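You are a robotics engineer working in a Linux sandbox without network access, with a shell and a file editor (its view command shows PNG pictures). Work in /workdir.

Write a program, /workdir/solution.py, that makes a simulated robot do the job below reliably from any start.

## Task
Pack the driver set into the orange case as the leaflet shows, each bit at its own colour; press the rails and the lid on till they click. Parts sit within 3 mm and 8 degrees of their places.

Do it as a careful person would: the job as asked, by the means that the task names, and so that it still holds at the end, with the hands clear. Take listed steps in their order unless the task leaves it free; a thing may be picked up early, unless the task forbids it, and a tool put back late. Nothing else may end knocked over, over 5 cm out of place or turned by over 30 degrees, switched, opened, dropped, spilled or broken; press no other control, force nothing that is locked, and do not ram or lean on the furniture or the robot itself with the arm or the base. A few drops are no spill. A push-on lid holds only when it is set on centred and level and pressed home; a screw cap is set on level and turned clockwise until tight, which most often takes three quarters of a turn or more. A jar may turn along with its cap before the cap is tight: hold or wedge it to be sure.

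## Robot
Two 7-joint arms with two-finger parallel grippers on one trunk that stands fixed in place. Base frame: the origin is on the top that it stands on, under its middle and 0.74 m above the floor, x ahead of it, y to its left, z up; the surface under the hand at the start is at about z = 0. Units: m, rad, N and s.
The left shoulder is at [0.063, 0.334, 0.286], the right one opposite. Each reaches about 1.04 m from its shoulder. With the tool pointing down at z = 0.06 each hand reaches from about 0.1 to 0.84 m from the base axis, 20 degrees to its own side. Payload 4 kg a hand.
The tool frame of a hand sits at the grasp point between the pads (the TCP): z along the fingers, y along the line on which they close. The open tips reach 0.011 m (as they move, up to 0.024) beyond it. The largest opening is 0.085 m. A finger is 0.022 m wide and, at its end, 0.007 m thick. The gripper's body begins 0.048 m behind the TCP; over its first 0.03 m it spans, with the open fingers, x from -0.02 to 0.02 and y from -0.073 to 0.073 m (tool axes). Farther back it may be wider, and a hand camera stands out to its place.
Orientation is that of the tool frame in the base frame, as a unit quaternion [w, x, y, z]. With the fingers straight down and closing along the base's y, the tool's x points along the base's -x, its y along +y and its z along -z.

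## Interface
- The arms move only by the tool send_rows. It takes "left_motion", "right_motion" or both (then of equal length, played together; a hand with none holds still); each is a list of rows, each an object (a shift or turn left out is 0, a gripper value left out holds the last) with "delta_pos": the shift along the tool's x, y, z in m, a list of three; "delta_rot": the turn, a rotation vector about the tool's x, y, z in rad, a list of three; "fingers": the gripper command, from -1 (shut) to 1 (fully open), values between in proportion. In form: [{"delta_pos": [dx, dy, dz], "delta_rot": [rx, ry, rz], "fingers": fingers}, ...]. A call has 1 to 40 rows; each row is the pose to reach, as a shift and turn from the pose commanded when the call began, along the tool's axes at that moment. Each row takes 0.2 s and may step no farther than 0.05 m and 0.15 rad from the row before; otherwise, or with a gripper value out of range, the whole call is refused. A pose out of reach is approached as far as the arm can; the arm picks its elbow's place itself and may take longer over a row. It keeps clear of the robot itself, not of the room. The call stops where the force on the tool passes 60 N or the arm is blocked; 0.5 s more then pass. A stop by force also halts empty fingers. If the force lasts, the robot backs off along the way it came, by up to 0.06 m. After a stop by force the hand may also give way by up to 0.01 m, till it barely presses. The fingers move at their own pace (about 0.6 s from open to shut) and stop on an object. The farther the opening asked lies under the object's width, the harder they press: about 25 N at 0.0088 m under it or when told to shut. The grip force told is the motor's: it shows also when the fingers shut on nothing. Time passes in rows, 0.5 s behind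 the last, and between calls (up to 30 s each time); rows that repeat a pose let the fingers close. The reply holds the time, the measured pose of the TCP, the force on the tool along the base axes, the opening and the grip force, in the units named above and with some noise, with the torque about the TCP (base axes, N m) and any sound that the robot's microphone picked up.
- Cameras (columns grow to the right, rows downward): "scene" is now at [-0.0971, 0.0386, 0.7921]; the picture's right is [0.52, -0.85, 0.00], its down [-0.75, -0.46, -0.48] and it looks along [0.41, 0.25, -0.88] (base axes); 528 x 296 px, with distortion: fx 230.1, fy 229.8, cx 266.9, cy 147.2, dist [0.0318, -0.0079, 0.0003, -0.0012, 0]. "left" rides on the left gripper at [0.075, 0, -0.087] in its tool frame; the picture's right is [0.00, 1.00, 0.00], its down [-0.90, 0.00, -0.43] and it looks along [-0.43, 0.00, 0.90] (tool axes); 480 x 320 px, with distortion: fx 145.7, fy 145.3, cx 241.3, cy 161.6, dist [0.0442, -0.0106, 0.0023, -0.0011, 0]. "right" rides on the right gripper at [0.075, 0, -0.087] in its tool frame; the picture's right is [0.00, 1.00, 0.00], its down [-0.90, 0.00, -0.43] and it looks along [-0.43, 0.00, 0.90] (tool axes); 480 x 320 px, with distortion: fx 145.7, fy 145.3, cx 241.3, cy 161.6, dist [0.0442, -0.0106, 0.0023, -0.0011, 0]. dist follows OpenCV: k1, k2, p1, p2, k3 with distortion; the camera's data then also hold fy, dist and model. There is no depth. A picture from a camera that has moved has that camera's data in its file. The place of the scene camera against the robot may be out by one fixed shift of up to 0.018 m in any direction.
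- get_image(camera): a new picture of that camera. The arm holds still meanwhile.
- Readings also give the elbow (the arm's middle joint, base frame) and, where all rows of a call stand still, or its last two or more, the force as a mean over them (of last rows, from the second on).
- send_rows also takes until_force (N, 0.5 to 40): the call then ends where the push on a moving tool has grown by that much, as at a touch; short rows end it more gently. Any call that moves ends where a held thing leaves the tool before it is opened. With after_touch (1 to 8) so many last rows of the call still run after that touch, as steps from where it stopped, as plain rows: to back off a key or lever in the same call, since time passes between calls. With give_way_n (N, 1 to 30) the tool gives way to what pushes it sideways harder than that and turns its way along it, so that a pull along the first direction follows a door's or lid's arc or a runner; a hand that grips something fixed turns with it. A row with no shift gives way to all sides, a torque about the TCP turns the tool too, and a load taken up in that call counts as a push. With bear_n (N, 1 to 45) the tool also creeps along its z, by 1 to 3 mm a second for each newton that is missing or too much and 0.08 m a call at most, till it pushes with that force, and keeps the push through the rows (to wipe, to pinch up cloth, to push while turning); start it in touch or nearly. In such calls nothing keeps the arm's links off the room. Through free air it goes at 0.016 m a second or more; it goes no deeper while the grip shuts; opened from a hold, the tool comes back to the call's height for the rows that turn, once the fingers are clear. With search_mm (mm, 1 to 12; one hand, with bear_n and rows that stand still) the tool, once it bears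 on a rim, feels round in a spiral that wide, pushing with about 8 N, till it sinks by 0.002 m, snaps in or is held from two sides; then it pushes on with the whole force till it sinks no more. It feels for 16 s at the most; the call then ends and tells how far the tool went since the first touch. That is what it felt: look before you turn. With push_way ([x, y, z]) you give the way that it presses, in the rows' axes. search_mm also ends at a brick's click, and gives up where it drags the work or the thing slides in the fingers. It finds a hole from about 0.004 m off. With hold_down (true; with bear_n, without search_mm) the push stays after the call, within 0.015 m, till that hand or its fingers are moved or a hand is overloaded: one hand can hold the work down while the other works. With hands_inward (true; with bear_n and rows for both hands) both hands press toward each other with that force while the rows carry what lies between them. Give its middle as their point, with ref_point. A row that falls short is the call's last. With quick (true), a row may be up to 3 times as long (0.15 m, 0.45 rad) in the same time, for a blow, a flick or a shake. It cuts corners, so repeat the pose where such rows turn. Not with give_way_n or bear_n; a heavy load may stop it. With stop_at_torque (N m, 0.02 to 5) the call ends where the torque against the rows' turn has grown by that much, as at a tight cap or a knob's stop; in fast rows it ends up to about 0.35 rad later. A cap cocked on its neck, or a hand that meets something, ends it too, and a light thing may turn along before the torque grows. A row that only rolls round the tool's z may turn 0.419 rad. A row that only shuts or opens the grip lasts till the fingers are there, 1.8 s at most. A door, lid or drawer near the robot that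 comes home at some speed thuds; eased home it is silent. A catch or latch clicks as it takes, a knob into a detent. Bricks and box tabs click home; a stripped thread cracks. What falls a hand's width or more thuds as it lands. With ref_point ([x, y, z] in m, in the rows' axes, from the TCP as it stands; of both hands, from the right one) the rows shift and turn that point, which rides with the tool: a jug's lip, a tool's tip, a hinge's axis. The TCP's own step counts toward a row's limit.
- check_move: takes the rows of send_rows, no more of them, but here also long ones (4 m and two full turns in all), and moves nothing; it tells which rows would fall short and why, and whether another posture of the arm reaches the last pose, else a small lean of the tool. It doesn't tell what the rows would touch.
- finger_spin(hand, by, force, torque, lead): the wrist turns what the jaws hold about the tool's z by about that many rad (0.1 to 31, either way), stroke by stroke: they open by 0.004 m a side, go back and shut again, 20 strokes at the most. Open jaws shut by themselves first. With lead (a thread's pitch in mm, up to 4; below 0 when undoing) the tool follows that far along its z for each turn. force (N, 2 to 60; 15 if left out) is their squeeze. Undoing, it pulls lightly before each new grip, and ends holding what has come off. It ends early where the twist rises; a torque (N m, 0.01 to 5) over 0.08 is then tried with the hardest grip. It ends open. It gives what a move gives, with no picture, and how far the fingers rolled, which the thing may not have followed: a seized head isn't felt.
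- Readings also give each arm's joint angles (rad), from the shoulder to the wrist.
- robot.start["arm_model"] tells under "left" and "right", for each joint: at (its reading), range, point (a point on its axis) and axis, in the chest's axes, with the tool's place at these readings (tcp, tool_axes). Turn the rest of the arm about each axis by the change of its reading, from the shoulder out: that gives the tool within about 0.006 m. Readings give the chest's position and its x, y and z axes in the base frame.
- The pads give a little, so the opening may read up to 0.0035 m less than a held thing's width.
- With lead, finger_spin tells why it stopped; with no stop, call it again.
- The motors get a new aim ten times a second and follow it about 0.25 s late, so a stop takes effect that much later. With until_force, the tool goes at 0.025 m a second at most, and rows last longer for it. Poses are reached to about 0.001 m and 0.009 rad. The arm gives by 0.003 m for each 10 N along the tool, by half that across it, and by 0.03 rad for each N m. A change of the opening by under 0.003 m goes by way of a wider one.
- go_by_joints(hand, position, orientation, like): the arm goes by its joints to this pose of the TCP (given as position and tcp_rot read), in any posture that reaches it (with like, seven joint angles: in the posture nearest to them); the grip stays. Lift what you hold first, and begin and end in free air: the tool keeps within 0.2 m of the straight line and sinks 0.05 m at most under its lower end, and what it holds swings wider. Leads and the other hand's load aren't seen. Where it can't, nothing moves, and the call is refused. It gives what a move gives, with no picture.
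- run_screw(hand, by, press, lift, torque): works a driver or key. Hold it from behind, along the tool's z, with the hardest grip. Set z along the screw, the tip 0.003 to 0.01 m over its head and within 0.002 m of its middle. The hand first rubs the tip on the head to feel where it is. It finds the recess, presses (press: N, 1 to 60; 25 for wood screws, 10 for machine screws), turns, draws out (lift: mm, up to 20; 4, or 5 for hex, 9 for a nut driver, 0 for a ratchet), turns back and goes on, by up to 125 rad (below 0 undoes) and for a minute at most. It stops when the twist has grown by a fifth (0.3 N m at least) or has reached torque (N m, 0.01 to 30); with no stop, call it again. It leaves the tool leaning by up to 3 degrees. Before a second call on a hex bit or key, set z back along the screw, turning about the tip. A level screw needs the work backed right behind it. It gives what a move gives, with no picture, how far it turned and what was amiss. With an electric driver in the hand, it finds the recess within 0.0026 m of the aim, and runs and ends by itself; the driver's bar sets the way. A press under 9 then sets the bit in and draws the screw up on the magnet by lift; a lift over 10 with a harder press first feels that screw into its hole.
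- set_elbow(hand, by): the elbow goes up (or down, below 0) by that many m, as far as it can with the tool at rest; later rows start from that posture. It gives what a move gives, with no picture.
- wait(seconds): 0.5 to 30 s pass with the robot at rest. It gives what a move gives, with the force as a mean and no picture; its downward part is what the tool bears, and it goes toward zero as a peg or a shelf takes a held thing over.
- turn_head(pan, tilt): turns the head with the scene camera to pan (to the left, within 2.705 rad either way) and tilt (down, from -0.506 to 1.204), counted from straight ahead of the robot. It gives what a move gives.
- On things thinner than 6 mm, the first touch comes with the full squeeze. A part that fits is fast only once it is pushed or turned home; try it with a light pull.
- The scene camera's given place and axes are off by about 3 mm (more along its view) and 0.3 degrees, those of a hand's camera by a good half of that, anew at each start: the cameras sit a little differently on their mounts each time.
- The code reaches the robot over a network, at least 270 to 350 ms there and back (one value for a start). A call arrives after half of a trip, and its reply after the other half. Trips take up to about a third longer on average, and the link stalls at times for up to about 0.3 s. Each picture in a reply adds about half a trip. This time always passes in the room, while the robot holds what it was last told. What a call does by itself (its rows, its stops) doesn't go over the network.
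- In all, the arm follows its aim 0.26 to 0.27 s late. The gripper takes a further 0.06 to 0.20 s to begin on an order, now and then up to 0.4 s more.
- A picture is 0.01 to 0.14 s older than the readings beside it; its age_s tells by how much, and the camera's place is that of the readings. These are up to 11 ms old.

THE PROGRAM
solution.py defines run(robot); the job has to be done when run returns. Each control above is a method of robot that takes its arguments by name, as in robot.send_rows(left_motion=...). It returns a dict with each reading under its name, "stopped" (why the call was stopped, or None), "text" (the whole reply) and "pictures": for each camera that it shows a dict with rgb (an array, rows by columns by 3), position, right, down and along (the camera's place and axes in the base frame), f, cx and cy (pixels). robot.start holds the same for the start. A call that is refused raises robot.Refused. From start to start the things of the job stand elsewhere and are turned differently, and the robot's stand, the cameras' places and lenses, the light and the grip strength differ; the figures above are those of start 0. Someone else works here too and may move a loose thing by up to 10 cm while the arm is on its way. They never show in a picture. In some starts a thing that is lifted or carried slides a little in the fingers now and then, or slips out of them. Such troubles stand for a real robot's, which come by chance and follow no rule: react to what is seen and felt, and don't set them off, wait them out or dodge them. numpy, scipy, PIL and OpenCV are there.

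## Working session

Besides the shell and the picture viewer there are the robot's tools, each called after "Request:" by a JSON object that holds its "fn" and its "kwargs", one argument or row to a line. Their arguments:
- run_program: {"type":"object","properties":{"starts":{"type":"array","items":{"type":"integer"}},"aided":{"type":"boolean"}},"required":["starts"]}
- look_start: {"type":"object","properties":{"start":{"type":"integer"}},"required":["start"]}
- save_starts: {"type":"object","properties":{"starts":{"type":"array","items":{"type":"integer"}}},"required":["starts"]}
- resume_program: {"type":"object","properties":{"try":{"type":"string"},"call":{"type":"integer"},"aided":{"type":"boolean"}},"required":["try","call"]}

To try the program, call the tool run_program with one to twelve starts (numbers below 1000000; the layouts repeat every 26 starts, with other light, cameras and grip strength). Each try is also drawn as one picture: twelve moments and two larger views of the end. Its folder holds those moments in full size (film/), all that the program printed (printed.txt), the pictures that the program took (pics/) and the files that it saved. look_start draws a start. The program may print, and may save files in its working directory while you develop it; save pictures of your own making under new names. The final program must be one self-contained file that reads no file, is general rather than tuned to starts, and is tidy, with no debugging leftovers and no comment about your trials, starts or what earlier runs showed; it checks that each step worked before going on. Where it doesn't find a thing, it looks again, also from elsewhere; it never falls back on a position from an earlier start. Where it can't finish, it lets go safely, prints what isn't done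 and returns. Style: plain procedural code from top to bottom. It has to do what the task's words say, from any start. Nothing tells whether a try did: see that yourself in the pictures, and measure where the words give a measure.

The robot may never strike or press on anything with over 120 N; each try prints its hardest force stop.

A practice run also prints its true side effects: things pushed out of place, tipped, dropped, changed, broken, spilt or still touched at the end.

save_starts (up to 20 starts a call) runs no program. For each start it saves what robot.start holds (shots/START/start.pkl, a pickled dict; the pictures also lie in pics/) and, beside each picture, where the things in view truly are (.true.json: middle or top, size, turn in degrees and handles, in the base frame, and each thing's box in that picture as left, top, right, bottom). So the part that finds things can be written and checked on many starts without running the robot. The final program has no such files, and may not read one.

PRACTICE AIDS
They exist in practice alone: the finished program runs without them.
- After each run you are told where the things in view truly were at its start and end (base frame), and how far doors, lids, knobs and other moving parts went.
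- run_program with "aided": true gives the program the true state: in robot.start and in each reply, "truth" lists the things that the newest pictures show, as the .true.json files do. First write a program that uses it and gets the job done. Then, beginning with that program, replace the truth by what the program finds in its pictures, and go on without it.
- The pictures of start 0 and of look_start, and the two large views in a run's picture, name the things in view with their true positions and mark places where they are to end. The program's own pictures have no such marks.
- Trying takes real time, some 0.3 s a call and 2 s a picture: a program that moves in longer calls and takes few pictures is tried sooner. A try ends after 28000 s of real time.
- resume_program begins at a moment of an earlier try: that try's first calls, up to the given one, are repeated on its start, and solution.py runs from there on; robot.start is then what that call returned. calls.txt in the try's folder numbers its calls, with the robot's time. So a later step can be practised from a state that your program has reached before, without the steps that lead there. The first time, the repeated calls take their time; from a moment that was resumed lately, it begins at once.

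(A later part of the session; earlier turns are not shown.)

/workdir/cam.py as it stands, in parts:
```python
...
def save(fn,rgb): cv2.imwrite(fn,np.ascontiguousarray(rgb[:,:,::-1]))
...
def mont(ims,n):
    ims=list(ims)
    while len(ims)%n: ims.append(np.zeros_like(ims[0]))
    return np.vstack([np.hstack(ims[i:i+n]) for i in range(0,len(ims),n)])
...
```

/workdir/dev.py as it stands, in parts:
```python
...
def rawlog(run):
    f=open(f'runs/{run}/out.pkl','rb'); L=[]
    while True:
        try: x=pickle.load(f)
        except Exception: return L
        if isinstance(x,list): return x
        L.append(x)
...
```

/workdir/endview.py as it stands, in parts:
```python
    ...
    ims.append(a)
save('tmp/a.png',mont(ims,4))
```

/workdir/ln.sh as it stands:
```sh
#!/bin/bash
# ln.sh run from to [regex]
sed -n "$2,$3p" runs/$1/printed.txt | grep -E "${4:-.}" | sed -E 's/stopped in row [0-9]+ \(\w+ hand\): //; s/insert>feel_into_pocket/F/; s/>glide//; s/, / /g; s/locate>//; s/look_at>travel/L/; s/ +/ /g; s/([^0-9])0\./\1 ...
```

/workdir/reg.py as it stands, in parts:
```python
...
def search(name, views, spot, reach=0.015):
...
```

View /workdir/tmp/b.png

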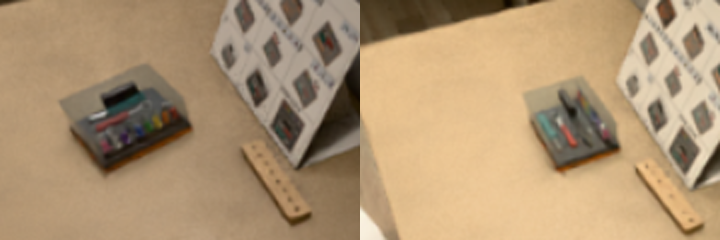

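Request:
{"fn": "run_program", "kwargs": {
  "starts": [7800,10402,13003,15604,18205,20806,23407,26008,28609,31210,33811,36412]
}}

```text
start 7800: the program ran to its end; ended at 1156 s after 477 calls; force stops 0; side effects: none; picture: runs/034_start7800/film.png
truly, at the start (base frame, m): orange driver case middle [0.382, 0.263, 0.01], turned 84.0 degrees; red collar bit middle [0.449, -0.075, 0.033], turned -84.0 degrees; orange collar bit middle [0.44, 0.003, 0.033], turned -84.0 degrees; yellow collar bit middle [0.455, -0.126, 0.033], turned -84.0 degrees; green collar bit middle [0.435, 0.055, 0.033], turned -84.0 degrees; blue collar bit middle [0.443, -0.023, 0.033], turned -84.0 degrees; purple collar bit middle [0.452, -0.1, 0.033], turned -84.0 degrees; white collar bit middle [0.438, 0.029, 0.033], turned -84.0 degrees; pink collar bit middle [0.446, -0.049, 0.033], turned -84.0 degrees; eight millimetre socket middle [0.256, 0.101, 0.014], turned 38.0 degrees; ten millimetre socket middle [0.263, 0.153, 0.014], turned -159.0 degrees; twelve millimetre socket middle [0.649, -0.03, 0.014], turned -174.0 degrees; fourteen millimetre socket middle [0.249, -0.194, 0.014], turned -104.0 degrees; seventeen millimetre socket middle [0.293, -0.102, 0.014], turned -145.0 degrees; extension bar middle [0.357, -0.028, 0.027], turned -70.0 degrees; ratchet middle [0.133, 0.009, 0.012], turned -56.0 degrees
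truly, at the end (base frame, m): orange driver case middle [0.382, 0.262, 0.01], turned 84.0 degrees; red collar bit middle [0.321, 0.192, 0.045], turned -95.0 degrees; orange collar bit middle [0.323, 0.212, 0.045], turned -95.0 degrees; yellow collar bit middle [0.325, 0.232, 0.045], turned -95.0 degrees; green collar bit middle [0.327, 0.252, 0.045], turned -96.0 degrees; blue collar bit middle [0.329, 0.271, 0.045], turned -95.0 degrees; purple collar bit middle [0.332, 0.304, 0.045], turned -50.0 degrees; white collar bit middle [0.334, 0.323, 0.045], turned -51.0 degrees; pink collar bit middle [0.336, 0.343, 0.045], turned -50.0 degrees; eight millimetre socket middle [0.359, 0.189, 0.024], turned 77.0 degrees; ten millimetre socket middle [0.361, 0.215, 0.024], turned -141.0 degrees; twelve millimetre socket middle [0.364, 0.242, 0.024], turned -163.0 degrees; fourteen millimetre socket middle [0.367, 0.272, 0.024], turned -75.0 degrees; seventeen millimetre socket middle [0.37, 0.305, 0.024], turned -96.0 degrees; ratchet middle [0.401, 0.26, 0.026], turned 85.0 degrees; teal bit driver middle [0.433, 0.255, 0.025], turned 85.0 degrees
The set is packed and the lid is on.

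start 10402: the program ran to its end; ended at 1225 s after 491 calls; force stops 0; side effects: none; picture: runs/034_start10402/film.png
truly, at the start (base frame, m): orange driver case middle [0.386, 0.196, 0.01], turned -73.0 degrees; red collar bit middle [0.455, -0.162, 0.033], turned -94.0 degrees; orange collar bit middle [0.461, -0.084, 0.033], turned -94.0 degrees; yellow collar bit middle [0.452, -0.214, 0.033], turned -94.0 degrees; green collar bit middle [0.464, -0.032, 0.033], turned -94.0 degrees; blue collar bit middle [0.459, -0.11, 0.033], turned -94.0 degrees; purple collar bit middle [0.454, -0.188, 0.033], turned -94.0 degrees; white collar bit middle [0.462, -0.058, 0.033], turned -94.0 degrees; pink collar bit middle [0.457, -0.136, 0.033], turned -94.0 degrees; ten millimetre socket middle [0.29, -0.168, 0.014], turned -161.0 degrees; twelve millimetre socket middle [0.29, 0.021, 0.014], turned 173.0 degrees; fourteen millimetre socket middle [0.332, 0.011, 0.014], turned 163.0 degrees; seventeen millimetre socket middle [0.389, -0.023, 0.014], turned -71.0 degrees; ratchet middle [0.204, 0.094, 0.012], turned -174.0 degrees; teal bit driver middle [0.35, -0.091, 0.011], turned 23.0 degrees; long bit rail middle [0.18, 0.337, 0.011], turned 140.0 degrees
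truly, at the end (base frame, m): orange driver case middle [0.386, 0.196, 0.01], turned -73.0 degrees; red collar bit middle [0.416, 0.285, 0.045], turned -72.0 degrees; orange collar bit middle [0.422, 0.265, 0.045], turned -73.0 degrees; yellow collar bit middle [0.427, 0.247, 0.045], turned -73.0 degrees; green collar bit middle [0.433, 0.227, 0.045], turned -74.0 degrees; blue collar bit middle [0.439, 0.208, 0.045], turned -73.0 degrees; purple collar bit middle [0.448, 0.178, 0.045], turned -28.0 degrees; white collar bit middle [0.454, 0.159, 0.045], turned -58.0 degrees; pink collar bit middle [0.46, 0.139, 0.045], turned -28.0 degrees; eight millimetre socket middle [0.379, 0.274, 0.024], turned -149.0 degrees; ten millimetre socket middle [0.387, 0.249, 0.024], turned -105.0 degrees; twelve millimetre socket middle [0.395, 0.222, 0.024], turned -109.0 degrees; fourteen millimetre socket middle [0.404, 0.194, 0.024], turned 142.0 degrees; seventeen millimetre socket middle [0.413, 0.162, 0.024], turned -55.0 degrees; extension bar middle [0.423, 0.13, 0.037], turned -66.0 degrees; ratchet middle [0.368, 0.191, 0.026], turned -73.0 degrees
The set is packed and the lid is on.

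start 13003: the program ran to its end; ended at 1557 s after 579 calls; force stops 0; side effects: none; picture: runs/034_start13003/film.png
truly, at the start (base frame, m): orange driver case middle [0.405, 0.172, 0.01], turned -97.0 degrees; red collar bit middle [0.414, -0.18, 0.033], turned -83.0 degrees; orange collar bit middle [0.404, -0.103, 0.033], turned -83.0 degrees; yellow collar bit middle [0.42, -0.232, 0.033], turned -83.0 degrees; green collar bit middle [0.398, -0.051, 0.033], turned -83.0 degrees; blue collar bit middle [0.408, -0.129, 0.033], turned -83.0 degrees; purple collar bit middle [0.417, -0.206, 0.033], turned -83.0 degrees; white collar bit middle [0.401, -0.077, 0.033], turned -83.0 degrees; pink collar bit middle [0.411, -0.155, 0.033], turned -83.0 degrees; eight millimetre socket middle [0.271, 0.163, 0.014], turned -100.0 degrees; ten millimetre socket middle [0.089, -0.143, 0.014], turned 131.0 degrees; twelve millimetre socket middle [0.262, 0.108, 0.014], turned -150.0 degrees; fourteen millimetre socket middle [0.5, -0.235, 0.014], turned -55.0 degrees; seventeen millimetre socket middle [0.251, 0.334, 0.014], turned -96.0 degrees; extension bar middle [0.331, -0.144, 0.027], turned -55.0 degrees; ratchet middle [0.1, 0.023, 0.012], turned -61.0 degrees
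truly, at the end (base frame, m): orange driver case middle [0.405, 0.172, 0.01], turned -97.0 degrees; red collar bit middle [0.467, 0.242, 0.045], turned -97.0 degrees; orange collar bit middle [0.464, 0.221, 0.045], turned -107.0 degrees; yellow collar bit middle [0.462, 0.202, 0.045], turned -97.0 degrees; green collar bit middle [0.46, 0.182, 0.045], turned -84.0 degrees; blue collar bit middle [0.458, 0.162, 0.045], turned -97.0 degrees; purple collar bit middle [0.454, 0.13, 0.045], turned -52.0 degrees; white collar bit middle [0.452, 0.111, 0.045], turned -52.0 degrees; pink collar bit middle [0.449, 0.091, 0.045], turned -52.0 degrees; twelve millimetre socket middle [0.423, 0.192, 0.024], turned -114.0 degrees; fourteen millimetre socket middle [0.42, 0.162, 0.024], turned -60.0 degrees; seventeen millimetre socket middle [0.416, 0.129, 0.024], turned -96.0 degrees; extension bar middle [0.412, 0.096, 0.037], turned -32.0 degrees; ratchet middle [0.386, 0.175, 0.026], turned -96.0 degrees; teal bit driver middle [0.353, 0.18, 0.025], turned -97.0 degrees; long bit rail middle [0.463, 0.201, 0.021], turned -97.0 degrees
The socket 10 has slipped out of the fingers.
The set is packed and the lid is on.

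start 15604: the program ran to its end; ended at 5422 s after 1691 calls; force stops 0; side effects: none; picture: runs/034_start15604/film.png
truly, at the start (base frame, m): orange driver case middle [0.306, -0.002, 0.01], turned -85.0 degrees; red collar bit middle [0.402, -0.276, 0.033], turned -96.0 degrees; orange collar bit middle [0.41, -0.199, 0.033], turned -96.0 degrees; yellow collar bit middle [0.397, -0.328, 0.033], turned -96.0 degrees; green collar bit middle [0.415, -0.147, 0.033], turned -96.0 degrees; blue collar bit middle [0.407, -0.224, 0.033], turned -96.0 degrees; purple collar bit middle [0.399, -0.302, 0.033], turned -96.0 degrees; white collar bit middle [0.413, -0.173, 0.033], turned -96.0 degrees; pink collar bit middle [0.405, -0.25, 0.033], turned -96.0 degrees; eight millimetre socket middle [0.489, -0.287, 0.014], turned -141.0 degrees; ten millimetre socket middle [0.286, -0.165, 0.014], turned -111.0 degrees; twelve millimetre socket middle [0.437, 0.017, 0.014], turned -46.0 degrees; fourteen millimetre socket middle [0.186, -0.237, 0.014], turned -175.0 degrees; seventeen millimetre socket middle [0.386, -0.448, 0.014], turned 31.0 degrees; extension bar middle [0.234, -0.239, 0.027], turned -100.0 degrees; ratchet middle [0.122, 0.107, 0.012], turned 7.0 degrees
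truly, at the end (base frame, m): orange driver case middle [0.306, -0.002, 0.01], turned -85.0 degrees; twelve millimetre socket middle [0.437, 0.017, 0.014], turned -46.0 degrees; fourteen millimetre socket middle [0.322, -0.008, 0.024], turned -33.0 degrees; seventeen millimetre socket middle [0.325, -0.042, 0.024], turned 95.0 degrees; ratchet middle [0.122, 0.107, 0.012], turned 7.0 degrees; teal bit driver middle [0.254, -0.006, 0.025], turned -85.0 degrees; long bit rail middle [0.1, 0.213, 0.011], turned 136.0 degrees; short bit rail middle [0.293, -0.201, 0.011], turned 150.0 degrees; clear case lid middle [0.363, 0.22, 0.046], turned -87.0 degrees; burnt lamp module middle [0.24, -0.664, 0.012], turned -90.0 degrees; long torch body middle [0.32, -0.784, 0.066], turned -90.0 degrees; torch head middle [0.29, -0.584, 0.028], turned -90.0 degrees; reflector middle [0.33, -0.664, 0.014], turned -90.0 degrees
Not done: long rail, short rail, ratchet, socket 12, red, orange, yellow, green, blue, purple, white, pink, lid.

start 18205: the program ran to its end; ended at 1073 s after 444 calls; force stops 0; side effects: none; picture: runs/034_start18205/film.png
truly, at the start (base frame, m): orange driver case middle [0.354, 0.159, 0.01], turned -92.0 degrees; red collar bit middle [0.425, -0.187, 0.033], turned -94.0 degrees; orange collar bit middle [0.431, -0.109, 0.033], turned -94.0 degrees; yellow collar bit middle [0.422, -0.239, 0.033], turned -94.0 degrees; green collar bit middle [0.434, -0.057, 0.033], turned -94.0 degrees; blue collar bit middle [0.429, -0.135, 0.033], turned -94.0 degrees; purple collar bit middle [0.424, -0.213, 0.033], turned -94.0 degrees; white collar bit middle [0.432, -0.083, 0.033], turned -94.0 degrees; pink collar bit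 middle [0.427, -0.161, 0.033], turned -94.0 degrees; eight millimetre socket middle [0.329, 0.022, 0.014], turned -176.0 degrees; ten millimetre socket middle [0.199, -0.179, 0.014], turned 122.0 degrees; twelve millimetre socket middle [0.493, 0.163, 0.014], turned 137.0 degrees; fourteen millimetre socket middle [0.316, -0.148, 0.014], turned 105.0 degrees; seventeen millimetre socket middle [0.38, 0.005, 0.014], turned -44.0 degrees; extension bar middle [0.252, -0.122, 0.027], turned -80.0 degrees; ratchet middle [0.222, -0.028, 0.012], turned 176.0 degrees
truly, at the end (base frame, m): orange driver case middle [0.354, 0.159, 0.01], turned -92.0 degrees; red collar bit middle [0.409, 0.233, 0.045], turned -92.0 degrees; orange collar bit middle [0.409, 0.214, 0.045], turned -92.0 degrees; yellow collar bit middle [0.409, 0.194, 0.045], turned -92.0 degrees; green collar bit middle [0.408, 0.174, 0.045], turned -92.0 degrees; blue collar bit middle [0.407, 0.153, 0.045], turned -92.0 degrees; purple collar bit middle [0.407, 0.121, 0.045], turned -76.0 degrees; white collar bit middle [0.405, 0.102, 0.045], turned -92.0 degrees; pink collar bit middle [0.405, 0.082, 0.045], turned -92.0 degrees; twelve millimetre socket middle [0.371, 0.18, 0.024], turned 148.0 degrees; fourteen millimetre socket middle [0.37, 0.15, 0.024], turned 145.0 degrees; seventeen millimetre socket middle [0.368, 0.118, 0.024], turned -32.0 degrees; extension bar middle [0.368, 0.084, 0.037], turned -12.0 degrees; ratchet middle [0.334, 0.16, 0.026], turned -91.0 degrees; teal bit driver middle [0.302, 0.162, 0.025], turned -92.0 degrees; long bit rail middle [0.409, 0.193, 0.021], turned -92.0 degrees
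The set is packed and the lid is on.

start 20806: the program ran to its end; ended at 1135 s after 462 calls; force stops 0; side effects: none; picture: runs/034_start20806/film.png
truly, at the start (base frame, m): orange driver case middle [0.375, 0.167, 0.01], turned -88.0 degrees; red collar bit middle [0.425, -0.148, 0.033], turned -89.0 degrees; orange collar bit middle [0.424, -0.07, 0.033], turned -89.0 degrees; yellow collar bit middle [0.427, -0.2, 0.033], turned -89.0 degrees; green collar bit middle [0.422, -0.018, 0.033], turned -89.0 degrees; blue collar bit middle [0.424, -0.096, 0.033], turned -89.0 degrees; purple collar bit middle [0.426, -0.174, 0.033], turned -89.0 degrees; white collar bit middle [0.423, -0.044, 0.033], turned -89.0 degrees; pink collar bit middle [0.425, -0.122, 0.033], turned -89.0 degrees; eight millimetre socket middle [0.348, -0.194, 0.014], turned -144.0 degrees; ten millimetre socket middle [0.287, -0.108, 0.014], turned 144.0 degrees; twelve millimetre socket middle [0.112, 0.039, 0.014], turned 25.0 degrees; fourteen millimetre socket middle [0.267, -0.012, 0.014], turned 1.0 degrees; seventeen millimetre socket middle [0.422, 0.032, 0.014], turned -116.0 degrees; extension bar middle [0.284, -0.155, 0.027], turned -59.0 degrees; ratchet middle [0.089, -0.152, 0.012], turned -168.0 degrees
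truly, at the end (base frame, m): orange driver case middle [0.375, 0.167, 0.01], turned -88.0 degrees; red collar bit middle [0.427, 0.244, 0.045], turned -88.0 degrees; orange collar bit middle [0.427, 0.225, 0.045], turned -88.0 degrees; yellow collar bit middle [0.428, 0.204, 0.045], turned -88.0 degrees; green collar bit middle [0.428, 0.185, 0.045], turned -88.0 degrees; blue collar bit middle [0.429, 0.165, 0.045], turned -88.0 degrees; purple collar bit middle [0.43, 0.132, 0.045], turned -43.0 degrees; white collar bit middle [0.431, 0.112, 0.045], turned -58.0 degrees; pink collar bit middle [0.432, 0.093, 0.045], turned -43.0 degrees; eight millimetre socket middle [0.389, 0.243, 0.024], turned -131.0 degrees; ten millimetre socket middle [0.39, 0.217, 0.024], turned -176.0 degrees; twelve millimetre socket middle [0.39, 0.19, 0.024], turned 54.0 degrees; fourteen millimetre socket middle [0.391, 0.159, 0.024], turned 32.0 degrees; seventeen millimetre socket middle [0.392, 0.126, 0.024], turned -89.0 degrees; ratchet middle [0.356, 0.166, 0.026], turned -88.0 degrees; teal bit driver middle [0.324, 0.167, 0.025], turned -88.0 degrees
The set is packed and the lid is on.

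start 23407: the program ran to its end; ended at 1168 s after 490 calls; force stops 0; side effects: none; picture: runs/034_start23407/film.png
truly, at the start (base frame, m): orange driver case middle [0.364, 0.249, 0.01], turned -78.0 degrees; red collar bit middle [0.475, -0.034, 0.033], turned -90.0 degrees; orange collar bit middle [0.475, 0.044, 0.033], turned -90.0 degrees; yellow collar bit middle [0.475, -0.086, 0.033], turned -90.0 degrees; green collar bit middle [0.475, 0.096, 0.033], turned -90.0 degrees; blue collar bit middle [0.475, 0.018, 0.033], turned -90.0 degrees; purple collar bit middle [0.475, -0.06, 0.033], turned -90.0 degrees; white collar bit middle [0.475, 0.07, 0.033], turned -90.0 degrees; pink collar bit middle [0.475, -0.008, 0.033], turned -90.0 degrees; eight millimetre socket middle [0.245, 0.351, 0.014], turned -41.0 degrees; ten millimetre socket middle [0.62, -0.108, 0.014], turned -1.0 degrees; twelve millimetre socket middle [0.205, -0.051, 0.014], turned -46.0 degrees; fourteen millimetre socket middle [0.323, -0.124, 0.014], turned -45.0 degrees; seventeen millimetre socket middle [0.12, 0.09, 0.014], turned -169.0 degrees; extension bar middle [0.35, 0.019, 0.027], turned -108.0 degrees; ratchet middle [0.587, -0.009, 0.012], turned -112.0 degrees
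truly, at the end (base frame, m): orange driver case middle [0.364, 0.249, 0.01], turned -77.0 degrees; red collar bit middle [0.399, 0.335, 0.045], turned -77.0 degrees; orange collar bit middle [0.404, 0.316, 0.045], turned -77.0 degrees; yellow collar bit middle [0.408, 0.296, 0.045], turned -77.0 degrees; green collar bit middle [0.413, 0.277, 0.045], turned -77.0 degrees; blue collar bit middle [0.417, 0.258, 0.045], turned -77.0 degrees; purple collar bit middle [0.424, 0.226, 0.045], turned -92.0 degrees; white collar bit middle [0.428, 0.207, 0.045], turned -93.0 degrees; pink collar bit middle [0.433, 0.188, 0.045], turned -93.0 degrees; twelve millimetre socket middle [0.374, 0.274, 0.024], turned -129.0 degrees; fourteen millimetre socket middle [0.381, 0.245, 0.024], turned -143.0 degrees; seventeen millimetre socket middle [0.388, 0.213, 0.024], turned 137.0 degrees; extension bar middle [0.396, 0.181, 0.037], turned -127.0 degrees; ratchet middle [0.345, 0.245, 0.026], turned -77.0 degrees; teal bit driver middle [0.312, 0.241, 0.025], turned -77.0 degrees; long bit rail middle [0.408, 0.296, 0.021], turned -77.0 degrees
The socket 14 has slipped out of the fingers.
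The socket 14 has slipped out of the fingers.
The set is packed and the lid is on.

start 26008: the program ran to its end; ended at 1292 s after 508 calls; force stops 0; side effects: none; picture: runs/034_start26008/film.png
truly, at the start (base frame, m): orange driver case middle [0.384, 0.167, 0.01], turned -91.0 degrees; red collar bit middle [0.399, -0.197, 0.033], turned -99.0 degrees; orange collar bit middle [0.411, -0.12, 0.033], turned -99.0 degrees; yellow collar bit middle [0.391, -0.248, 0.033], turned -99.0 degrees; green collar bit middle [0.42, -0.068, 0.033], turned -99.0 degrees; blue collar bit middle [0.407, -0.145, 0.033], turned -99.0 degrees; purple collar bit middle [0.395, -0.222, 0.033], turned -99.0 degrees; white collar bit middle [0.415, -0.094, 0.033], turned -99.0 degrees; pink collar bit middle [0.403, -0.171, 0.033], turned -99.0 degrees; ten millimetre socket middle [0.321, -0.01, 0.014], turned -86.0 degrees; twelve millimetre socket middle [0.476, -0.057, 0.014], turned 146.0 degrees; fourteen millimetre socket middle [0.141, 0.038, 0.014], turned -174.0 degrees; seventeen millimetre socket middle [0.39, 0.014, 0.014], turned -54.0 degrees; ratchet middle [0.181, 0.278, 0.012], turned 44.0 degrees; teal bit driver middle [0.19, 0.093, 0.011], turned -99.0 degrees; long bit rail middle [0.19, 0.453, 0.011], turned 144.0 degrees
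truly, at the end (base frame, m): orange driver case middle [0.384, 0.167, 0.01], turned -90.0 degrees; red collar bit middle [0.439, 0.243, 0.045], turned -91.0 degrees; orange collar bit middle [0.439, 0.222, 0.045], turned -93.0 degrees; yellow collar bit middle [0.438, 0.203, 0.045], turned -91.0 degrees; green collar bit middle [0.438, 0.183, 0.045], turned -91.0 degrees; blue collar bit middle [0.439, 0.162, 0.045], turned -91.0 degrees; purple collar bit middle [0.438, 0.131, 0.045], turned -91.0 degrees; white collar bit middle [0.438, 0.111, 0.045], turned -91.0 degrees; pink collar bit middle [0.437, 0.091, 0.045], turned -91.0 degrees; twelve millimetre socket middle [0.4, 0.188, 0.024], turned -165.0 degrees; fourteen millimetre socket middle [0.4, 0.158, 0.024], turned -149.0 degrees; seventeen millimetre socket middle [0.4, 0.126, 0.024], turned -32.0 degrees; extension bar middle [0.4, 0.093, 0.037], turned -30.0 degrees; ratchet middle [0.366, 0.167, 0.026], turned -90.0 degrees; teal bit driver middle [0.332, 0.17, 0.025], turned -90.0 degrees; long bit rail middle [0.438, 0.202, 0.021], turned -91.0 degrees
The set is packed and the lid is on.

start 28609: the program ran to its end; ended at 1836 s after 661 calls; force stops 0; side effects: none; picture: runs/034_start28609/film.png
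truly, at the start (base frame, m): orange driver case middle [0.388, 0.369, 0.01], turned -91.0 degrees; red collar bit middle [0.365, 0.019, 0.033], turned -93.0 degrees; orange collar bit middle [0.37, 0.097, 0.033], turned -93.0 degrees; yellow collar bit middle [0.362, -0.033, 0.033], turned -93.0 degrees; green collar bit middle [0.373, 0.149, 0.033], turned -93.0 degrees; blue collar bit middle [0.368, 0.071, 0.033], turned -93.0 degrees; purple collar bit middle [0.364, -0.007, 0.033], turned -93.0 degrees; white collar bit middle [0.372, 0.123, 0.033], turned -93.0 degrees; pink collar bit middle [0.367, 0.045, 0.033], turned -93.0 degrees; eight millimetre socket middle [0.352, 0.201, 0.014], turned -17.0 degrees; ten millimetre socket middle [0.493, -0.12, 0.014], turned 137.0 degrees; twelve millimetre socket middle [0.257, 0.065, 0.014], turned -127.0 degrees; fourteen millimetre socket middle [0.452, -0.019, 0.014], turned 24.0 degrees; seventeen millimetre socket middle [0.15, 0.321, 0.014], turned -138.0 degrees; extension bar middle [0.293, 0.017, 0.027], turned -80.0 degrees; ratchet middle [0.071, 0.242, 0.012], turned -4.0 degrees
truly, at the end (base frame, m): orange driver case middle [0.388, 0.369, 0.01], turned -91.0 degrees; red collar bit middle [0.443, 0.444, 0.045], turned -90.0 degrees; orange collar bit middle [0.443, 0.424, 0.045], turned -90.0 degrees; yellow collar bit middle [0.443, 0.404, 0.045], turned -90.0 degrees; green collar bit middle [0.442, 0.384, 0.045], turned -80.0 degrees; blue collar bit middle [0.441, 0.364, 0.045], turned -90.0 degrees; purple collar bit middle [0.441, 0.332, 0.045], turned -60.0 degrees; white collar bit middle [0.441, 0.312, 0.045], turned -45.0 degrees; pink collar bit middle [0.441, 0.293, 0.045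], turned -60.0 degrees; twelve millimetre socket middle [0.404, 0.391, 0.024], turned -6.0 degrees; fourteen millimetre socket middle [0.404, 0.36, 0.024], turned 108.0 degrees; seventeen millimetre socket middle [0.403, 0.328, 0.024], turned -36.0 degrees; extension bar middle [0.403, 0.295, 0.037], turned -35.0 degrees; ratchet middle [0.369, 0.369, 0.026], turned -91.0 degrees; teal bit driver middle [0.336, 0.371, 0.025], turned -91.0 degrees; long bit rail middle [0.443, 0.404, 0.021], turned -91.0 degrees
The long rail has slipped out of the fingers.
The long rail has slipped out of the fingers.
The ratchet has slipped out of the fingers.
The set is packed and the lid is on.

start 31210: the program ran to its end; ended at 1071 s after 472 calls; force stops 0; side effects: none; picture: runs/034_start31210/film.png
truly, at the start (base frame, m): orange driver case middle [0.308, 0.21, 0.01], turned 162.0 degrees; red collar bit middle [0.469, -0.033, 0.033], turned -92.0 degrees; orange collar bit middle [0.472, 0.045, 0.033], turned -92.0 degrees; yellow collar bit middle [0.466, -0.084, 0.033], turned -92.0 degrees; green collar bit middle [0.474, 0.097, 0.033], turned -92.0 degrees; blue collar bit middle [0.471, 0.019, 0.033], turned -92.0 degrees; purple collar bit middle [0.468, -0.059, 0.033], turned -92.0 degrees; white collar bit middle [0.473, 0.071, 0.033], turned -92.0 degrees; pink collar bit middle [0.47, -0.007, 0.033], turned -92.0 degrees; eight millimetre socket middle [0.379, 0.079, 0.014], turned -105.0 degrees; ten millimetre socket middle [0.358, 0.004, 0.014], turned 111.0 degrees; twelve millimetre socket middle [0.381, -0.052, 0.014], turned -19.0 degrees; fourteen millimetre socket middle [0.414, 0.044, 0.014], turned 97.0 degrees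; seventeen millimetre socket middle [0.552, -0.052, 0.014], turned -177.0 degrees; extension bar middle [0.211, -0.027, 0.027], turned -110.0 degrees; ratchet middle [0.396, -0.189, 0.012], turned -172.0 degrees
truly, at the end (base frame, m): orange driver case middle [0.308, 0.21, 0.01], turned 162.0 degrees; red collar bit middle [0.363, 0.135, 0.045], turned -18.0 degrees; orange collar bit middle [0.344, 0.141, 0.045], turned -19.0 degrees; yellow collar bit middle [0.325, 0.147, 0.045], turned -18.0 degrees; green collar bit middle [0.306, 0.154, 0.045], turned -18.0 degrees; blue collar bit middle [0.287, 0.16, 0.045], turned -18.0 degrees; purple collar bit middle [0.256, 0.17, 0.045], turned -48.0 degrees; white collar bit middle [0.237, 0.177, 0.045], turned -78.0 degrees; pink collar bit middle [0.218, 0.183, 0.045], turned -78.0 degrees; eight millimetre socket middle [0.374, 0.171, 0.024], turned -58.0 degrees; ten millimetre socket middle [0.349, 0.179, 0.024], turned 130.0 degrees; twelve millimetre socket middle [0.323, 0.188, 0.024], turned 38.0 degrees; fourteen millimetre socket middle [0.295, 0.198, 0.024], turned 105.0 degrees; seventeen millimetre socket middle [0.263, 0.208, 0.024], turned -79.0 degrees; ratchet middle [0.314, 0.228, 0.026], turned 162.0 degrees; teal bit driver middle [0.326, 0.258, 0.025], turned 161.0 degrees
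The set is packed and the lid is on.

start 33811: the program ran to its end; ended at 1232 s after 507 calls; force stops 0; side effects: none; picture: runs/034_start33811/film.png
truly, at the start (base frame, m): orange driver case middle [0.24, 0.149, 0.01], turned 97.0 degrees; red collar bit middle [0.484, -0.133, 0.033], turned -90.0 degrees; orange collar bit middle [0.483, -0.055, 0.033], turned -90.0 degrees; yellow collar bit middle [0.484, -0.185, 0.033], turned -90.0 degrees; green collar bit middle [0.483, -0.003, 0.033], turned -90.0 degrees; blue collar bit middle [0.483, -0.081, 0.033], turned -90.0 degrees; purple collar bit middle [0.484, -0.159, 0.033], turned -90.0 degrees; white collar bit middle [0.483, -0.029, 0.033], turned -90.0 degrees; pink collar bit middle [0.483, -0.107, 0.033], turned -90.0 degrees; eight millimetre socket middle [0.286, -0.061, 0.014], turned 47.0 degrees; ten millimetre socket middle [0.295, -0.277, 0.014], turned -119.0 degrees; twelve millimetre socket middle [0.277, -0.174, 0.014], turned 55.0 degrees; fourteen millimetre socket middle [0.347, 0.01, 0.014], turned -141.0 degrees; seventeen millimetre socket middle [0.593, -0.118, 0.014], turned 49.0 degrees; extension bar middle [0.414, -0.118, 0.027], turned -64.0 degrees; ratchet middle [0.39, -0.274, 0.012], turned -108.0 degrees
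truly, at the end (base frame, m): orange driver case middle [0.24, 0.149, 0.01], turned 97.0 degrees; red collar bit middle [0.196, 0.067, 0.045], turned -83.0 degrees; orange collar bit middle [0.193, 0.087, 0.045], turned -83.0 degrees; yellow collar bit middle [0.19, 0.107, 0.045], turned -83.0 degrees; green collar bit middle [0.189, 0.127, 0.045], turned -83.0 degrees; blue collar bit middle [0.186, 0.146, 0.045], turned -83.0 degrees; purple collar bit middle [0.182, 0.178, 0.045], turned -83.0 degrees; white collar bit middle [0.179, 0.198, 0.045], turned -83.0 degrees; pink collar bit middle [0.177, 0.218, 0.045], turned -83.0 degrees; eight millimetre socket middle [0.233, 0.071, 0.024], turned 73.0 degrees; ten millimetre socket middle [0.23, 0.098, 0.024], turned -32.0 degrees; twelve millimetre socket middle [0.227, 0.126, 0.024], turned 31.0 degrees; fourteen millimetre socket middle [0.223, 0.155, 0.024], turned -105.0 degrees; seventeen millimetre socket middle [0.219, 0.188, 0.024], turned 36.0 degrees; extension bar middle [0.216, 0.22, 0.037], turned 2.0 degrees; ratchet middle [0.258, 0.151, 0.026], turned 97.0 degrees
The ratchet has slipped out of the fingers.
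The set is packed and the lid is on.

start 36412: the program ran to its end; ended at 1359 s after 567 calls; force stops 0; side effects: none; picture: runs/034_start36412/film.png
truly, at the start (base frame, m): orange driver case middle [0.405, 0.152, 0.01], turned -99.0 degrees; red collar bit middle [0.442, -0.126, 0.033], turned -93.0 degrees; orange collar bit middle [0.446, -0.048, 0.033], turned -93.0 degrees; yellow collar bit middle [0.44, -0.178, 0.033], turned -93.0 degrees; green collar bit middle [0.448, 0.004, 0.033], turned -93.0 degrees; blue collar bit middle [0.445, -0.074, 0.033], turned -93.0 degrees; purple collar bit middle [0.441, -0.152, 0.033], turned -93.0 degrees; white collar bit middle [0.447, -0.022, 0.033], turned -93.0 degrees; pink collar bit middle [0.443, -0.1, 0.033], turned -93.0 degrees; eight millimetre socket middle [0.327, -0.064, 0.014], turned -161.0 degrees; ten millimetre socket middle [0.245, -0.04, 0.014], turned 105.0 degrees; twelve millimetre socket middle [0.283, -0.284, 0.014], turned -56.0 degrees; fourteen millimetre socket middle [0.213, -0.125, 0.014], turned -146.0 degrees; seventeen millimetre socket middle [0.373, -0.113, 0.014], turned -95.0 degrees; extension bar middle [0.29, -0.137, 0.027], turned -86.0 degrees; ratchet middle [0.1, 0.06, 0.012], turned 83.0 degrees
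truly, at the end (base frame, m): orange driver case middle [0.405, 0.152, 0.01], turned -98.0 degrees; red collar bit middle [0.47, 0.22, 0.045], turned -84.0 degrees; orange collar bit middle [0.466, 0.2, 0.045], turned -98.0 degrees; yellow collar bit middle [0.463, 0.181, 0.045], turned -98.0 degrees; green collar bit middle [0.461, 0.161, 0.045], turned -99.0 degrees; blue collar bit middle [0.458, 0.141, 0.045], turned -98.0 degrees; purple collar bit middle [0.453, 0.109, 0.045], turned -98.0 degrees; white collar bit middle [0.451, 0.089, 0.045], turned -98.0 degrees; pink collar bit middle [0.448, 0.07, 0.045], turned -99.0 degrees; twelve millimetre socket middle [0.424, 0.172, 0.024], turned 35.0 degrees; fourteen millimetre socket middle [0.42, 0.142, 0.024], turned -90.0 degrees; seventeen millimetre socket middle [0.415, 0.11, 0.024], turned -63.0 degrees; extension bar middle [0.41, 0.077, 0.037], turned -35.0 degrees; ratchet middle [0.386, 0.155, 0.026], turned -98.0 degrees; teal bit driver middle [0.354, 0.161, 0.025], turned -98.0 degrees; long bit rail middle [0.464, 0.18, 0.021], turned -98.0 degrees
The socket 10 has slipped out of the fingers.
The set is packed and the lid is on.
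```

```bash
cd /workdir && python - <<'E'
from dev import *
from PIL import Image
F=sorted(glob.glob('runs/034_start15604/pics/*.png'),key=lambda f:int(f.split('/')[-1].split('_')[0])); print(len(F),[f.split('/')[-1][:-4] for f in F[:50]])
ims=[]
for f in [F[1],F[2],F[8],F[12],F[16],F[19]]:
    a=np.array(Image.open(f).convert('RGB'))[:240,:480].copy(); cv2.putText(a,f.split('/')[-1],(2,12),0,0.4,(255,255,255)); ims.append(a)
save('tmp/a.png',mont(ims,2))
E
(cat src/s*.py harness.py; echo "_LIMIT=520") > solution.py
```

```text
531 ['000_scene', '000_left', '000_right', '001_scene', '010_scene', '012_scene', '015_right', '017_right', '020_right', '022_right', '025_right', '027_right', '030_right', '034_right', '037_right', '040_right', '042_right', '045_right', '047_right', '051_right', '061_left', '063_left', '066_left', '069_left', '077_left', '081_left', '085_left', '089_left', '097_right', '100_right', '104_right', '106_right', '110_right', '115_right', '120_right', '131_left', '138_right', '166_right', '168_right', '171_right', '173_right', '175_right', '177_right', '179_right', '181_right', '184_right', '187_right', '193_left', '197_right', '200_right']
```

View /workdir/tmp/a.png

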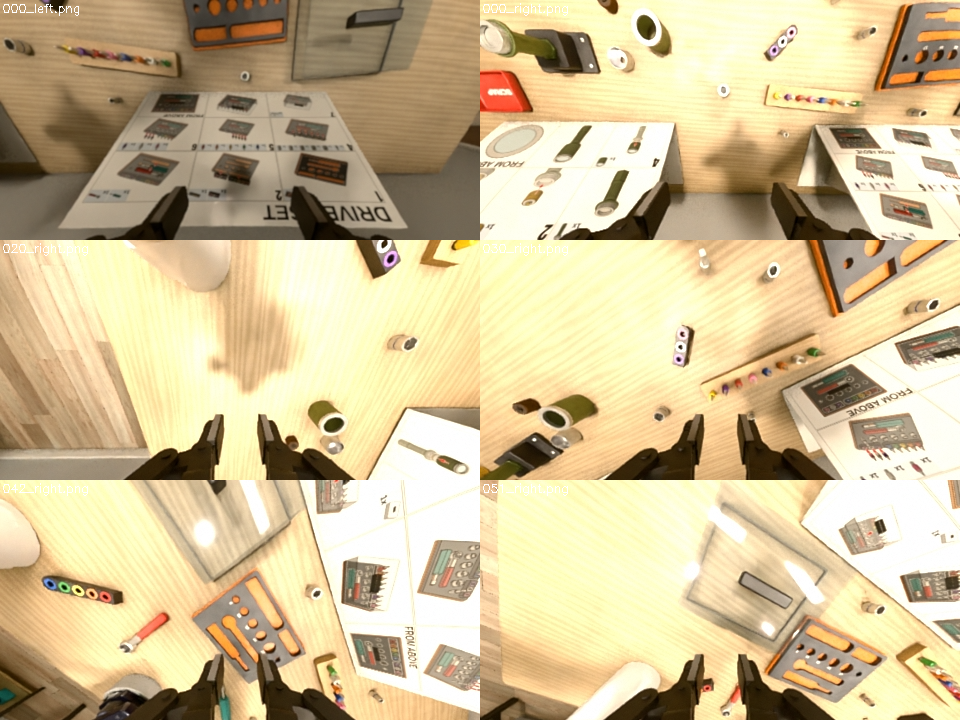

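Request:
{"fn": "run_program", "kwargs": {
  "starts": [15604],
  "aided": true
}}

```text
start 15604: the program ran to its end; ended at 522 s after 169 calls; force stops 0; side effects: none; picture: runs/035_start15604/film.png
truly, at the start (base frame, m): orange driver case middle [0.306, -0.002, 0.01], turned -85.0 degrees; red collar bit middle [0.402, -0.276, 0.033], turned -96.0 degrees; orange collar bit middle [0.41, -0.199, 0.033], turned -96.0 degrees; yellow collar bit middle [0.397, -0.328, 0.033], turned -96.0 degrees; green collar bit middle [0.415, -0.147, 0.033], turned -96.0 degrees; blue collar bit middle [0.407, -0.224, 0.033], turned -96.0 degrees; purple collar bit middle [0.399, -0.302, 0.033], turned -96.0 degrees; white collar bit middle [0.413, -0.173, 0.033], turned -96.0 degrees; pink collar bit middle [0.405, -0.25, 0.033], turned -96.0 degrees; eight millimetre socket middle [0.489, -0.287, 0.014], turned -141.0 degrees; ten millimetre socket middle [0.286, -0.165, 0.014], turned -111.0 degrees; twelve millimetre socket middle [0.437, 0.017, 0.014], turned -46.0 degrees; fourteen millimetre socket middle [0.186, -0.237, 0.014], turned -175.0 degrees; seventeen millimetre socket middle [0.386, -0.448, 0.014], turned 31.0 degrees; extension bar middle [0.234, -0.239, 0.027], turned -100.0 degrees; ratchet middle [0.122, 0.107, 0.012], turned 7.0 degrees
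truly, at the end (base frame, m): orange driver case middle [0.306, -0.002, 0.01], turned -85.0 degrees; red collar bit middle [0.402, -0.276, 0.033], turned -96.0 degrees; yellow collar bit middle [0.397, -0.328, 0.033], turned -96.0 degrees; purple collar bit middle [0.399, -0.302, 0.033], turned -96.0 degrees; pink collar bit middle [0.405, -0.25, 0.033], turned -96.0 degrees; eight millimetre socket middle [0.489, -0.287, 0.014], turned -141.0 degrees; ten millimetre socket middle [0.286, -0.165, 0.014], turned -111.0 degrees; twelve millimetre socket middle [0.437, 0.017, 0.014], turned -46.0 degrees; fourteen millimetre socket middle [0.186, -0.237, 0.014], turned -175.0 degrees; seventeen millimetre socket middle [0.386, -0.448, 0.014], turned 31.0 degrees; extension bar middle [0.234, -0.239, 0.027], turned -100.0 degrees; ratchet middle [0.122, 0.107, 0.012], turned 7.0 degrees; teal bit driver middle [0.156, -0.135, 0.011], turned 63.0 degrees; long bit rail middle [0.1, 0.213, 0.011], turned 136.0 degrees; short bit rail middle [0.3, -0.331, 0.011], turned 134.0 degrees; clear case lid middle [0.363, 0.22, 0.046], turned -87.0 degrees
```

```bash
cd /workdir && cat src/s*.py > solution.py; W=210 ./ln.sh 035_start15604 1 400 '^(M|CAL|EXPL|PLAN|PACK)' | grep -v "find_upright.*socket" | head -30; sed -n 32,96p src/s2_vision.py
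```

```text
CAL left True [ 1.6689 -1.1475 -1.0496 -2.4947 .5283 1.4039]
CAL right True [ .5808 1.4707 -2.3312 -1.733 1.3031 -.915 ]
M explore>find_upright | extension | (0 0) pic 37 score .85 shift 2.2 err -.1 -.7 .0 .0 tilt 0
M explore>inspect | lid | (0 0) pic 38 score .36 shift 1.8 err -1.2 .4 .0 -179.4 tilt 0
EXPLORED True missing {'socket 14'} off {'long rail': 75} clutter [[.3 -.83 .06 .07 .12] [-.01 -.84 .04 .02 .04] [.17 -.45 .39 .72 .15] [.31 -.74 .02 .03 .02] [.38 -.72 .08 .07 .06] [.33 -.68 .03 .04 .07] [.45 
# ---------------------------------------------------------------- pictures


def features(rgb):
    """Lightness, red against green and yellow against blue; each is zero on lit wood."""
    red, green, blue = np.moveaxis(np.float32(rgb) / np.float32(WOOD), -1, 0)
    root = np.sqrt((red + 2 * green + blue) / 4 + 0.1)
    return np.stack([root - np.float32(1.1 ** 0.5), (red - green) / root, ((red + green) / 2 - blue) / root], -1)


def make_view(picture, camera, hues):
    """A picture with its camera's data, balanced on the bench's wood: the commonest hue in the camera's tally."""
    rgb = np.float32(picture["rgb"]) + 2
    red, blue = np.log(rgb[..., 0] / rgb[..., 1]), np.log(rgb[..., 2] / rgb[..., 1])
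    warm = (rgb[..., 1] > 60) & (rgb[..., 0] < 250) & (red - blue > 0.15) & (red < 0.4)
    counts, reds, blues = np.histogram2d(red[warm], blue[warm], 50, [[-0.1, 0.4], [-0.6, 0]])
    hues += counts
    i, j = np.unravel_index(cv2.GaussianBlur(hues, (0, 0), 2).argmax(), hues.shape)
    wood = warm & (abs(red - reds[i] - 0.005) < 0.04) & (abs(blue - blues[j] - 0.006) < 0.08)
    if wood.any():
        rgb *= np.float32(WOOD) / np.median(rgb[wood], 0)
    return {"camera": camera, "rgb": rgb, "eye": np.array(picture["position"], float),
            "axes": np.array([picture["right"], picture["down"], picture["along"]], float),
            "focal": np.array([picture["f"], picture.get("fy", picture["f"])]),
            "centre": np.array([picture["cx"], picture["cy"]]), "dist": picture.get("dist", np.zeros(5))}


def matte(view):
    """The view with the highlights on steel dimmed to plain grey."""
    return {**view, "rgb": view["rgb"] / np.maximum(view["rgb"].min(-1, keepdims=True) / GREY[2], 1)}


def remount(view, mount):
    """The view with its camera shifted (mount[:3]) and turned (mount[3:]) along its own axes."""
    turn = Rotation.from_rotvec(mount[3:]).as_matrix()
    return {**view, "eye": view["eye"] + mount[:3] @ view["axes"], "axes": turn.T @ view["axes"]}


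def project(view, points):
    """Pixels of points, and whether the picture shows them."""
    ahead = (points - view["eye"]) @ view["axes"].T
    depth = np.maximum(ahead[..., 2], 1e-3)
    x, y = np.clip(ahead[..., 0] / depth, -1.8, 1.8), np.clip(ahead[..., 1] / depth, -1.3, 1.3)
    k1, k2, p1, p2, k3 = view["dist"]
    r = x * x + y * y
    gain = 1 + r * (k1 + r * (k2 + r * k3))
    pixels = np.stack([x * gain + 2 * p1 * x * y + p2 * (r + 2 * x * x),
                       y * gain + p1 * (r + 2 * y * y) + 2 * p2 * x * y], -1) * view["focal"] + view["centre"]
    rows, columns = view["rgb"].shape[:2]
    shown = ((pixels > 1) & (pixels < (columns - 2, rows - 2))).all(-1)
    if "range" in view:
        shown &= depth < view["range"][np.int32((y + 1.31) * 50), np.int32((x + 1.81) * 50)]
    return np.float32(pixels), shown


def sample(view, points):
    pixels, shown = project(view, points)
    return np.maximum(cv2.remap(view["rgb"], pixels, None, cv2.INTER_CUBIC), 0), shown


def cast(points, eye, level):
    """Where points appear on a level plane when seen from the eye; those about as high as the eye are kept near."""
    shifts = (points - eye)[:, :2] * ((points[:, 2] - level) / np.maximum(eye[2] - points[:, 2], 0.001))[:, None]
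    return points[:, :2] + np.clip(shifts, -0.12, 0.12)
```

```bash
cd /workdir && export OMP_NUM_THREADS=1 && cat > expo.py <<'E'
from dev import *
from PIL import Image
S={}
for d in sorted(glob.glob('runs/*_start*'))+glob.glob('shots/*'):
    s=int(re.search(r'(\d+)$',d)[1]); F=[glob.glob(d+f'/pics/*{c}.png') for c in('left','right','scene')]
    if all(F): S[s]=[sorted(f)[0] for f in F]
R={}
for s,F in S.items():
    o=[]
    for f in F:
        a=np.float32(Image.open(f).convert('RGB'))[:170]; g=a[...,1]; w=(a[...,0]>1.15*a[...,2])&(g>25)
        o.append((np.percentile(a[...,0][w],70),np.percentile(g[w],70),np.percentile(a[...,2][w],70),(a[...,0][w]>252).mean()))
    R[s]=np.array(o)
pickle.dump(R,open('tmp/expo.pkl','wb')); A=np.array(list(R.values())); K=list(R); print(len(R))
for c in range(3):
    print('lrs'[c],'G',np.percentile(A[:,c,1],[0,2,10,50,90,98,100]),'| bright',[(K[i],int(A[i,c,1]),round(float(A[i,c,3]),2)) for i in np.argsort(-A[:,c,1])[:7]],'| dark',[(K[i],int(A[i,c,1])) for i in np.argsort(A[:,c,1])[:5]])
E
python expo.py; W=210 ./ln.sh 035_start15604 1 400 '^(M|PLAN|PACK)' | tail -8; grep EXPLORED runs/035_start15604/printed.txt | cut -c170-
```

```text
130
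l G [105.   112.58 123.9  146.   171.3  193.68 199.  ] | bright [(28609, 199, 0.0), (144, 196, 0.05), (321, 196, 0.02), (5, 192, 0.01), (40, 192, 0.03), (538, 190, 0.01), (73, 190, 0.0)] | dark [(87, 105), (200, 109), (29, 112), (119, 113), (317, 113)]
r G [103.   106.58 122.8  144.   172.   191.84 247.  ] | bright [(15604, 247, 0.51), (543, 194, 0.05), (139, 193, 0.05), (23407, 191, 0.06), (28609, 190, 0.0), (19, 190, 0.03), (538, 189, 0.01)] | dark [(211, 103), (7, 106), (88, 106), (200, 107), (317, 109)]
s G [ 92.    96.74 106.9  129.5  155.1  168.26 174.  ] | bright [(71, 174, 0.0), (40, 170, 0.04), (539, 170, 0.02), (133, 167, 0.01), (318, 166, 0.0), (542, 166, 0.0), (15604, 164, 0.04)] | dark [(534, 92), (179, 95), (541, 95), (21, 98), (13, 99)]
M explore>find_upright | socket 17 | (0 0) pic 35 score .05 shift .6 err -92.8 -119.7 .0 -.0 tilt 0
M explore>find_upright | socket 8 | (0 0) pic 36 score .03 shift 6.0 err -190.7 -317.8 .0 .0 tilt 0
M explore>find_upright | socket 10 | (0 0) pic 36 score .07 shift 5.6 
M explore>find_upright | socket 12 | (0 0) pic 36 score .19 shift 4.8 
M explore>find_upright | socket 14 | (0 0) pic 36 score .15 shift 2.4 err 113.9 -364.5 .0 .0 tilt 0
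M explore>find_upright | socket 17 | (0 0) pic 36 score .12 shift .2 err -84.2 -151.7 .0 -.0 tilt 0
M explore>find_upright | extension | (0 0) pic 37 score .85 shift 2.2 err -.1 -.7 .0 .0 tilt 0
M explore>inspect | lid | (0 0) pic 38 score .36 shift 1.8 err -1.2 .4 .0 -179.4 tilt 0
31, -0.74, 0.02, 0.03, 0.02], [0.38, -0.72, 0.08, 0.07, 0.06], [0.33, -0.68, 0.03, 0.04, 0.07], [0.45, -0.54, 0.02, 0.03, 0.03], [0.11, -0.14, 0.03, 0.03, 0.09], [0.41, -0.03, 0.02, 0.04, 0.05], [0.1, 0.16, 0.25, 0.32, 0.15], [0.42, 0.06, 0.05, 0.06, 0.1], [0.46, 0.1, 0.01, 0.04, 0.13], [0.56, 0.33, 0.25, 0.36, 0.14]]
```

Request:
{"fn": "save_starts", "kwargs": {
  "starts": [40001,40102,40203,40304,40405,40506,40607,40708,40809,40910,41011,41112,41213,41314,41415,41516,41617,41718,41819,41920]
}}

```text
shots/40001: start.pkl, pics/000_scene.true.json, pics/000_right.true.json, pics/000_left.true.json
shots/40102: start.pkl, pics/000_scene.true.json, pics/000_right.true.json, pics/000_left.true.json
shots/40203: start.pkl, pics/000_scene.true.json, pics/000_right.true.json, pics/000_left.true.json
shots/40304: start.pkl, pics/000_scene.true.json, pics/000_right.true.json, pics/000_left.true.json
shots/40405: start.pkl, pics/000_scene.true.json, pics/000_right.true.json, pics/000_left.true.json
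shots/40506: start.pkl, pics/000_scene.true.json, pics/000_right.true.json, pics/000_left.true.json
shots/40607: start.pkl, pics/000_scene.true.json, pics/000_right.true.json, pics/000_left.true.json
shots/40708: start.pkl, pics/000_scene.true.json, pics/000_right.true.json, pics/000_left.true.json
shots/40809: start.pkl, pics/000_scene.true.json, pics/000_right.true.json, pics/000_left.true.json
shots/40910: start.pkl, pics/000_scene.true.json, pics/000_right.true.json, pics/000_left.true.json
shots/41011: start.pkl, pics/000_scene.true.json, pics/000_right.true.json, pics/000_left.true.json
shots/41112: start.pkl, pics/000_scene.true.json, pics/000_right.true.json, pics/000_left.true.json
shots/41213: start.pkl, pics/000_scene.true.json, pics/000_right.true.json, pics/000_left.true.json
shots/41314: start.pkl, pics/000_scene.true.json, pics/000_right.true.json, pics/000_left.true.json
shots/41415: start.pkl, pics/000_scene.true.json, pics/000_right.true.json, pics/000_left.true.json
shots/41516: start.pkl, pics/000_scene.true.json, pics/000_right.true.json, pics/000_left.true.json
shots/41617: start.pkl, pics/000_scene.true.json, pics/000_right.true.json, pics/000_left.true.json
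shots/41718: start.pkl, pics/000_scene.true.json, pics/000_right.true.json, pics/000_left.true.json
shots/41819: start.pkl, pics/000_scene.true.json, pics/000_right.true.json, pics/000_left.true.json
shots/41920: start.pkl, pics/000_scene.true.json, pics/000_right.true.json, pics/000_left.true.json
```

```bash
cd /workdir && export OMP_NUM_THREADS=1 && python expo.py | cut -c1-150; python - <<'E'
from dev import *
L=rawlog('035_start15604'); print([(i,p['hand'][0],p['stack'].split('>')[1][:4]) for i,p in enumerate(L) if i<30])
for i in (4,7,10,13,16):
    a=np.float32(L[i]['rgb'])[:170].reshape(-1,3); w=(a[:,0]>1.12*a[:,2])&(a[:,0]<1.35*a[:,1]); a=a[w]
    print(i,'B pct',np.percentile(a[:,2],[10,50,90]),[(b,np.median(a[abs(a[:,2]-b)<4],0).astype(int).tolist()[:2]) for b in (100,130,150,170,190,210) if (abs(a[:,2]-b)<4).sum()>30])
E
```

```text
150
l G [105.   112.98 124.   146.   171.3  192.08 199.  ] | bright [(28609, 199, 0.0), (144, 196, 0.05), (321, 196, 0.02), (5, 192, 0.01), (40, 192, 0.03
r G [103.   106.98 123.9  144.   172.   191.04 247.  ] | bright [(15604, 247, 0.51), (543, 194, 0.05), (139, 193, 0.05), (23407, 191, 0.06), (28609, 1
s G [ 92.    96.96 107.9  129.   156.   170.   192.  ] | bright [(40506, 192, 0.04), (71, 174, 0.0), (539, 170, 0.02), (40, 170, 0.04), (133, 167, 0.0Traceback (most recent call last):
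  File "<stdin>", line 2, in <module>
IndexError: list index out of range
```

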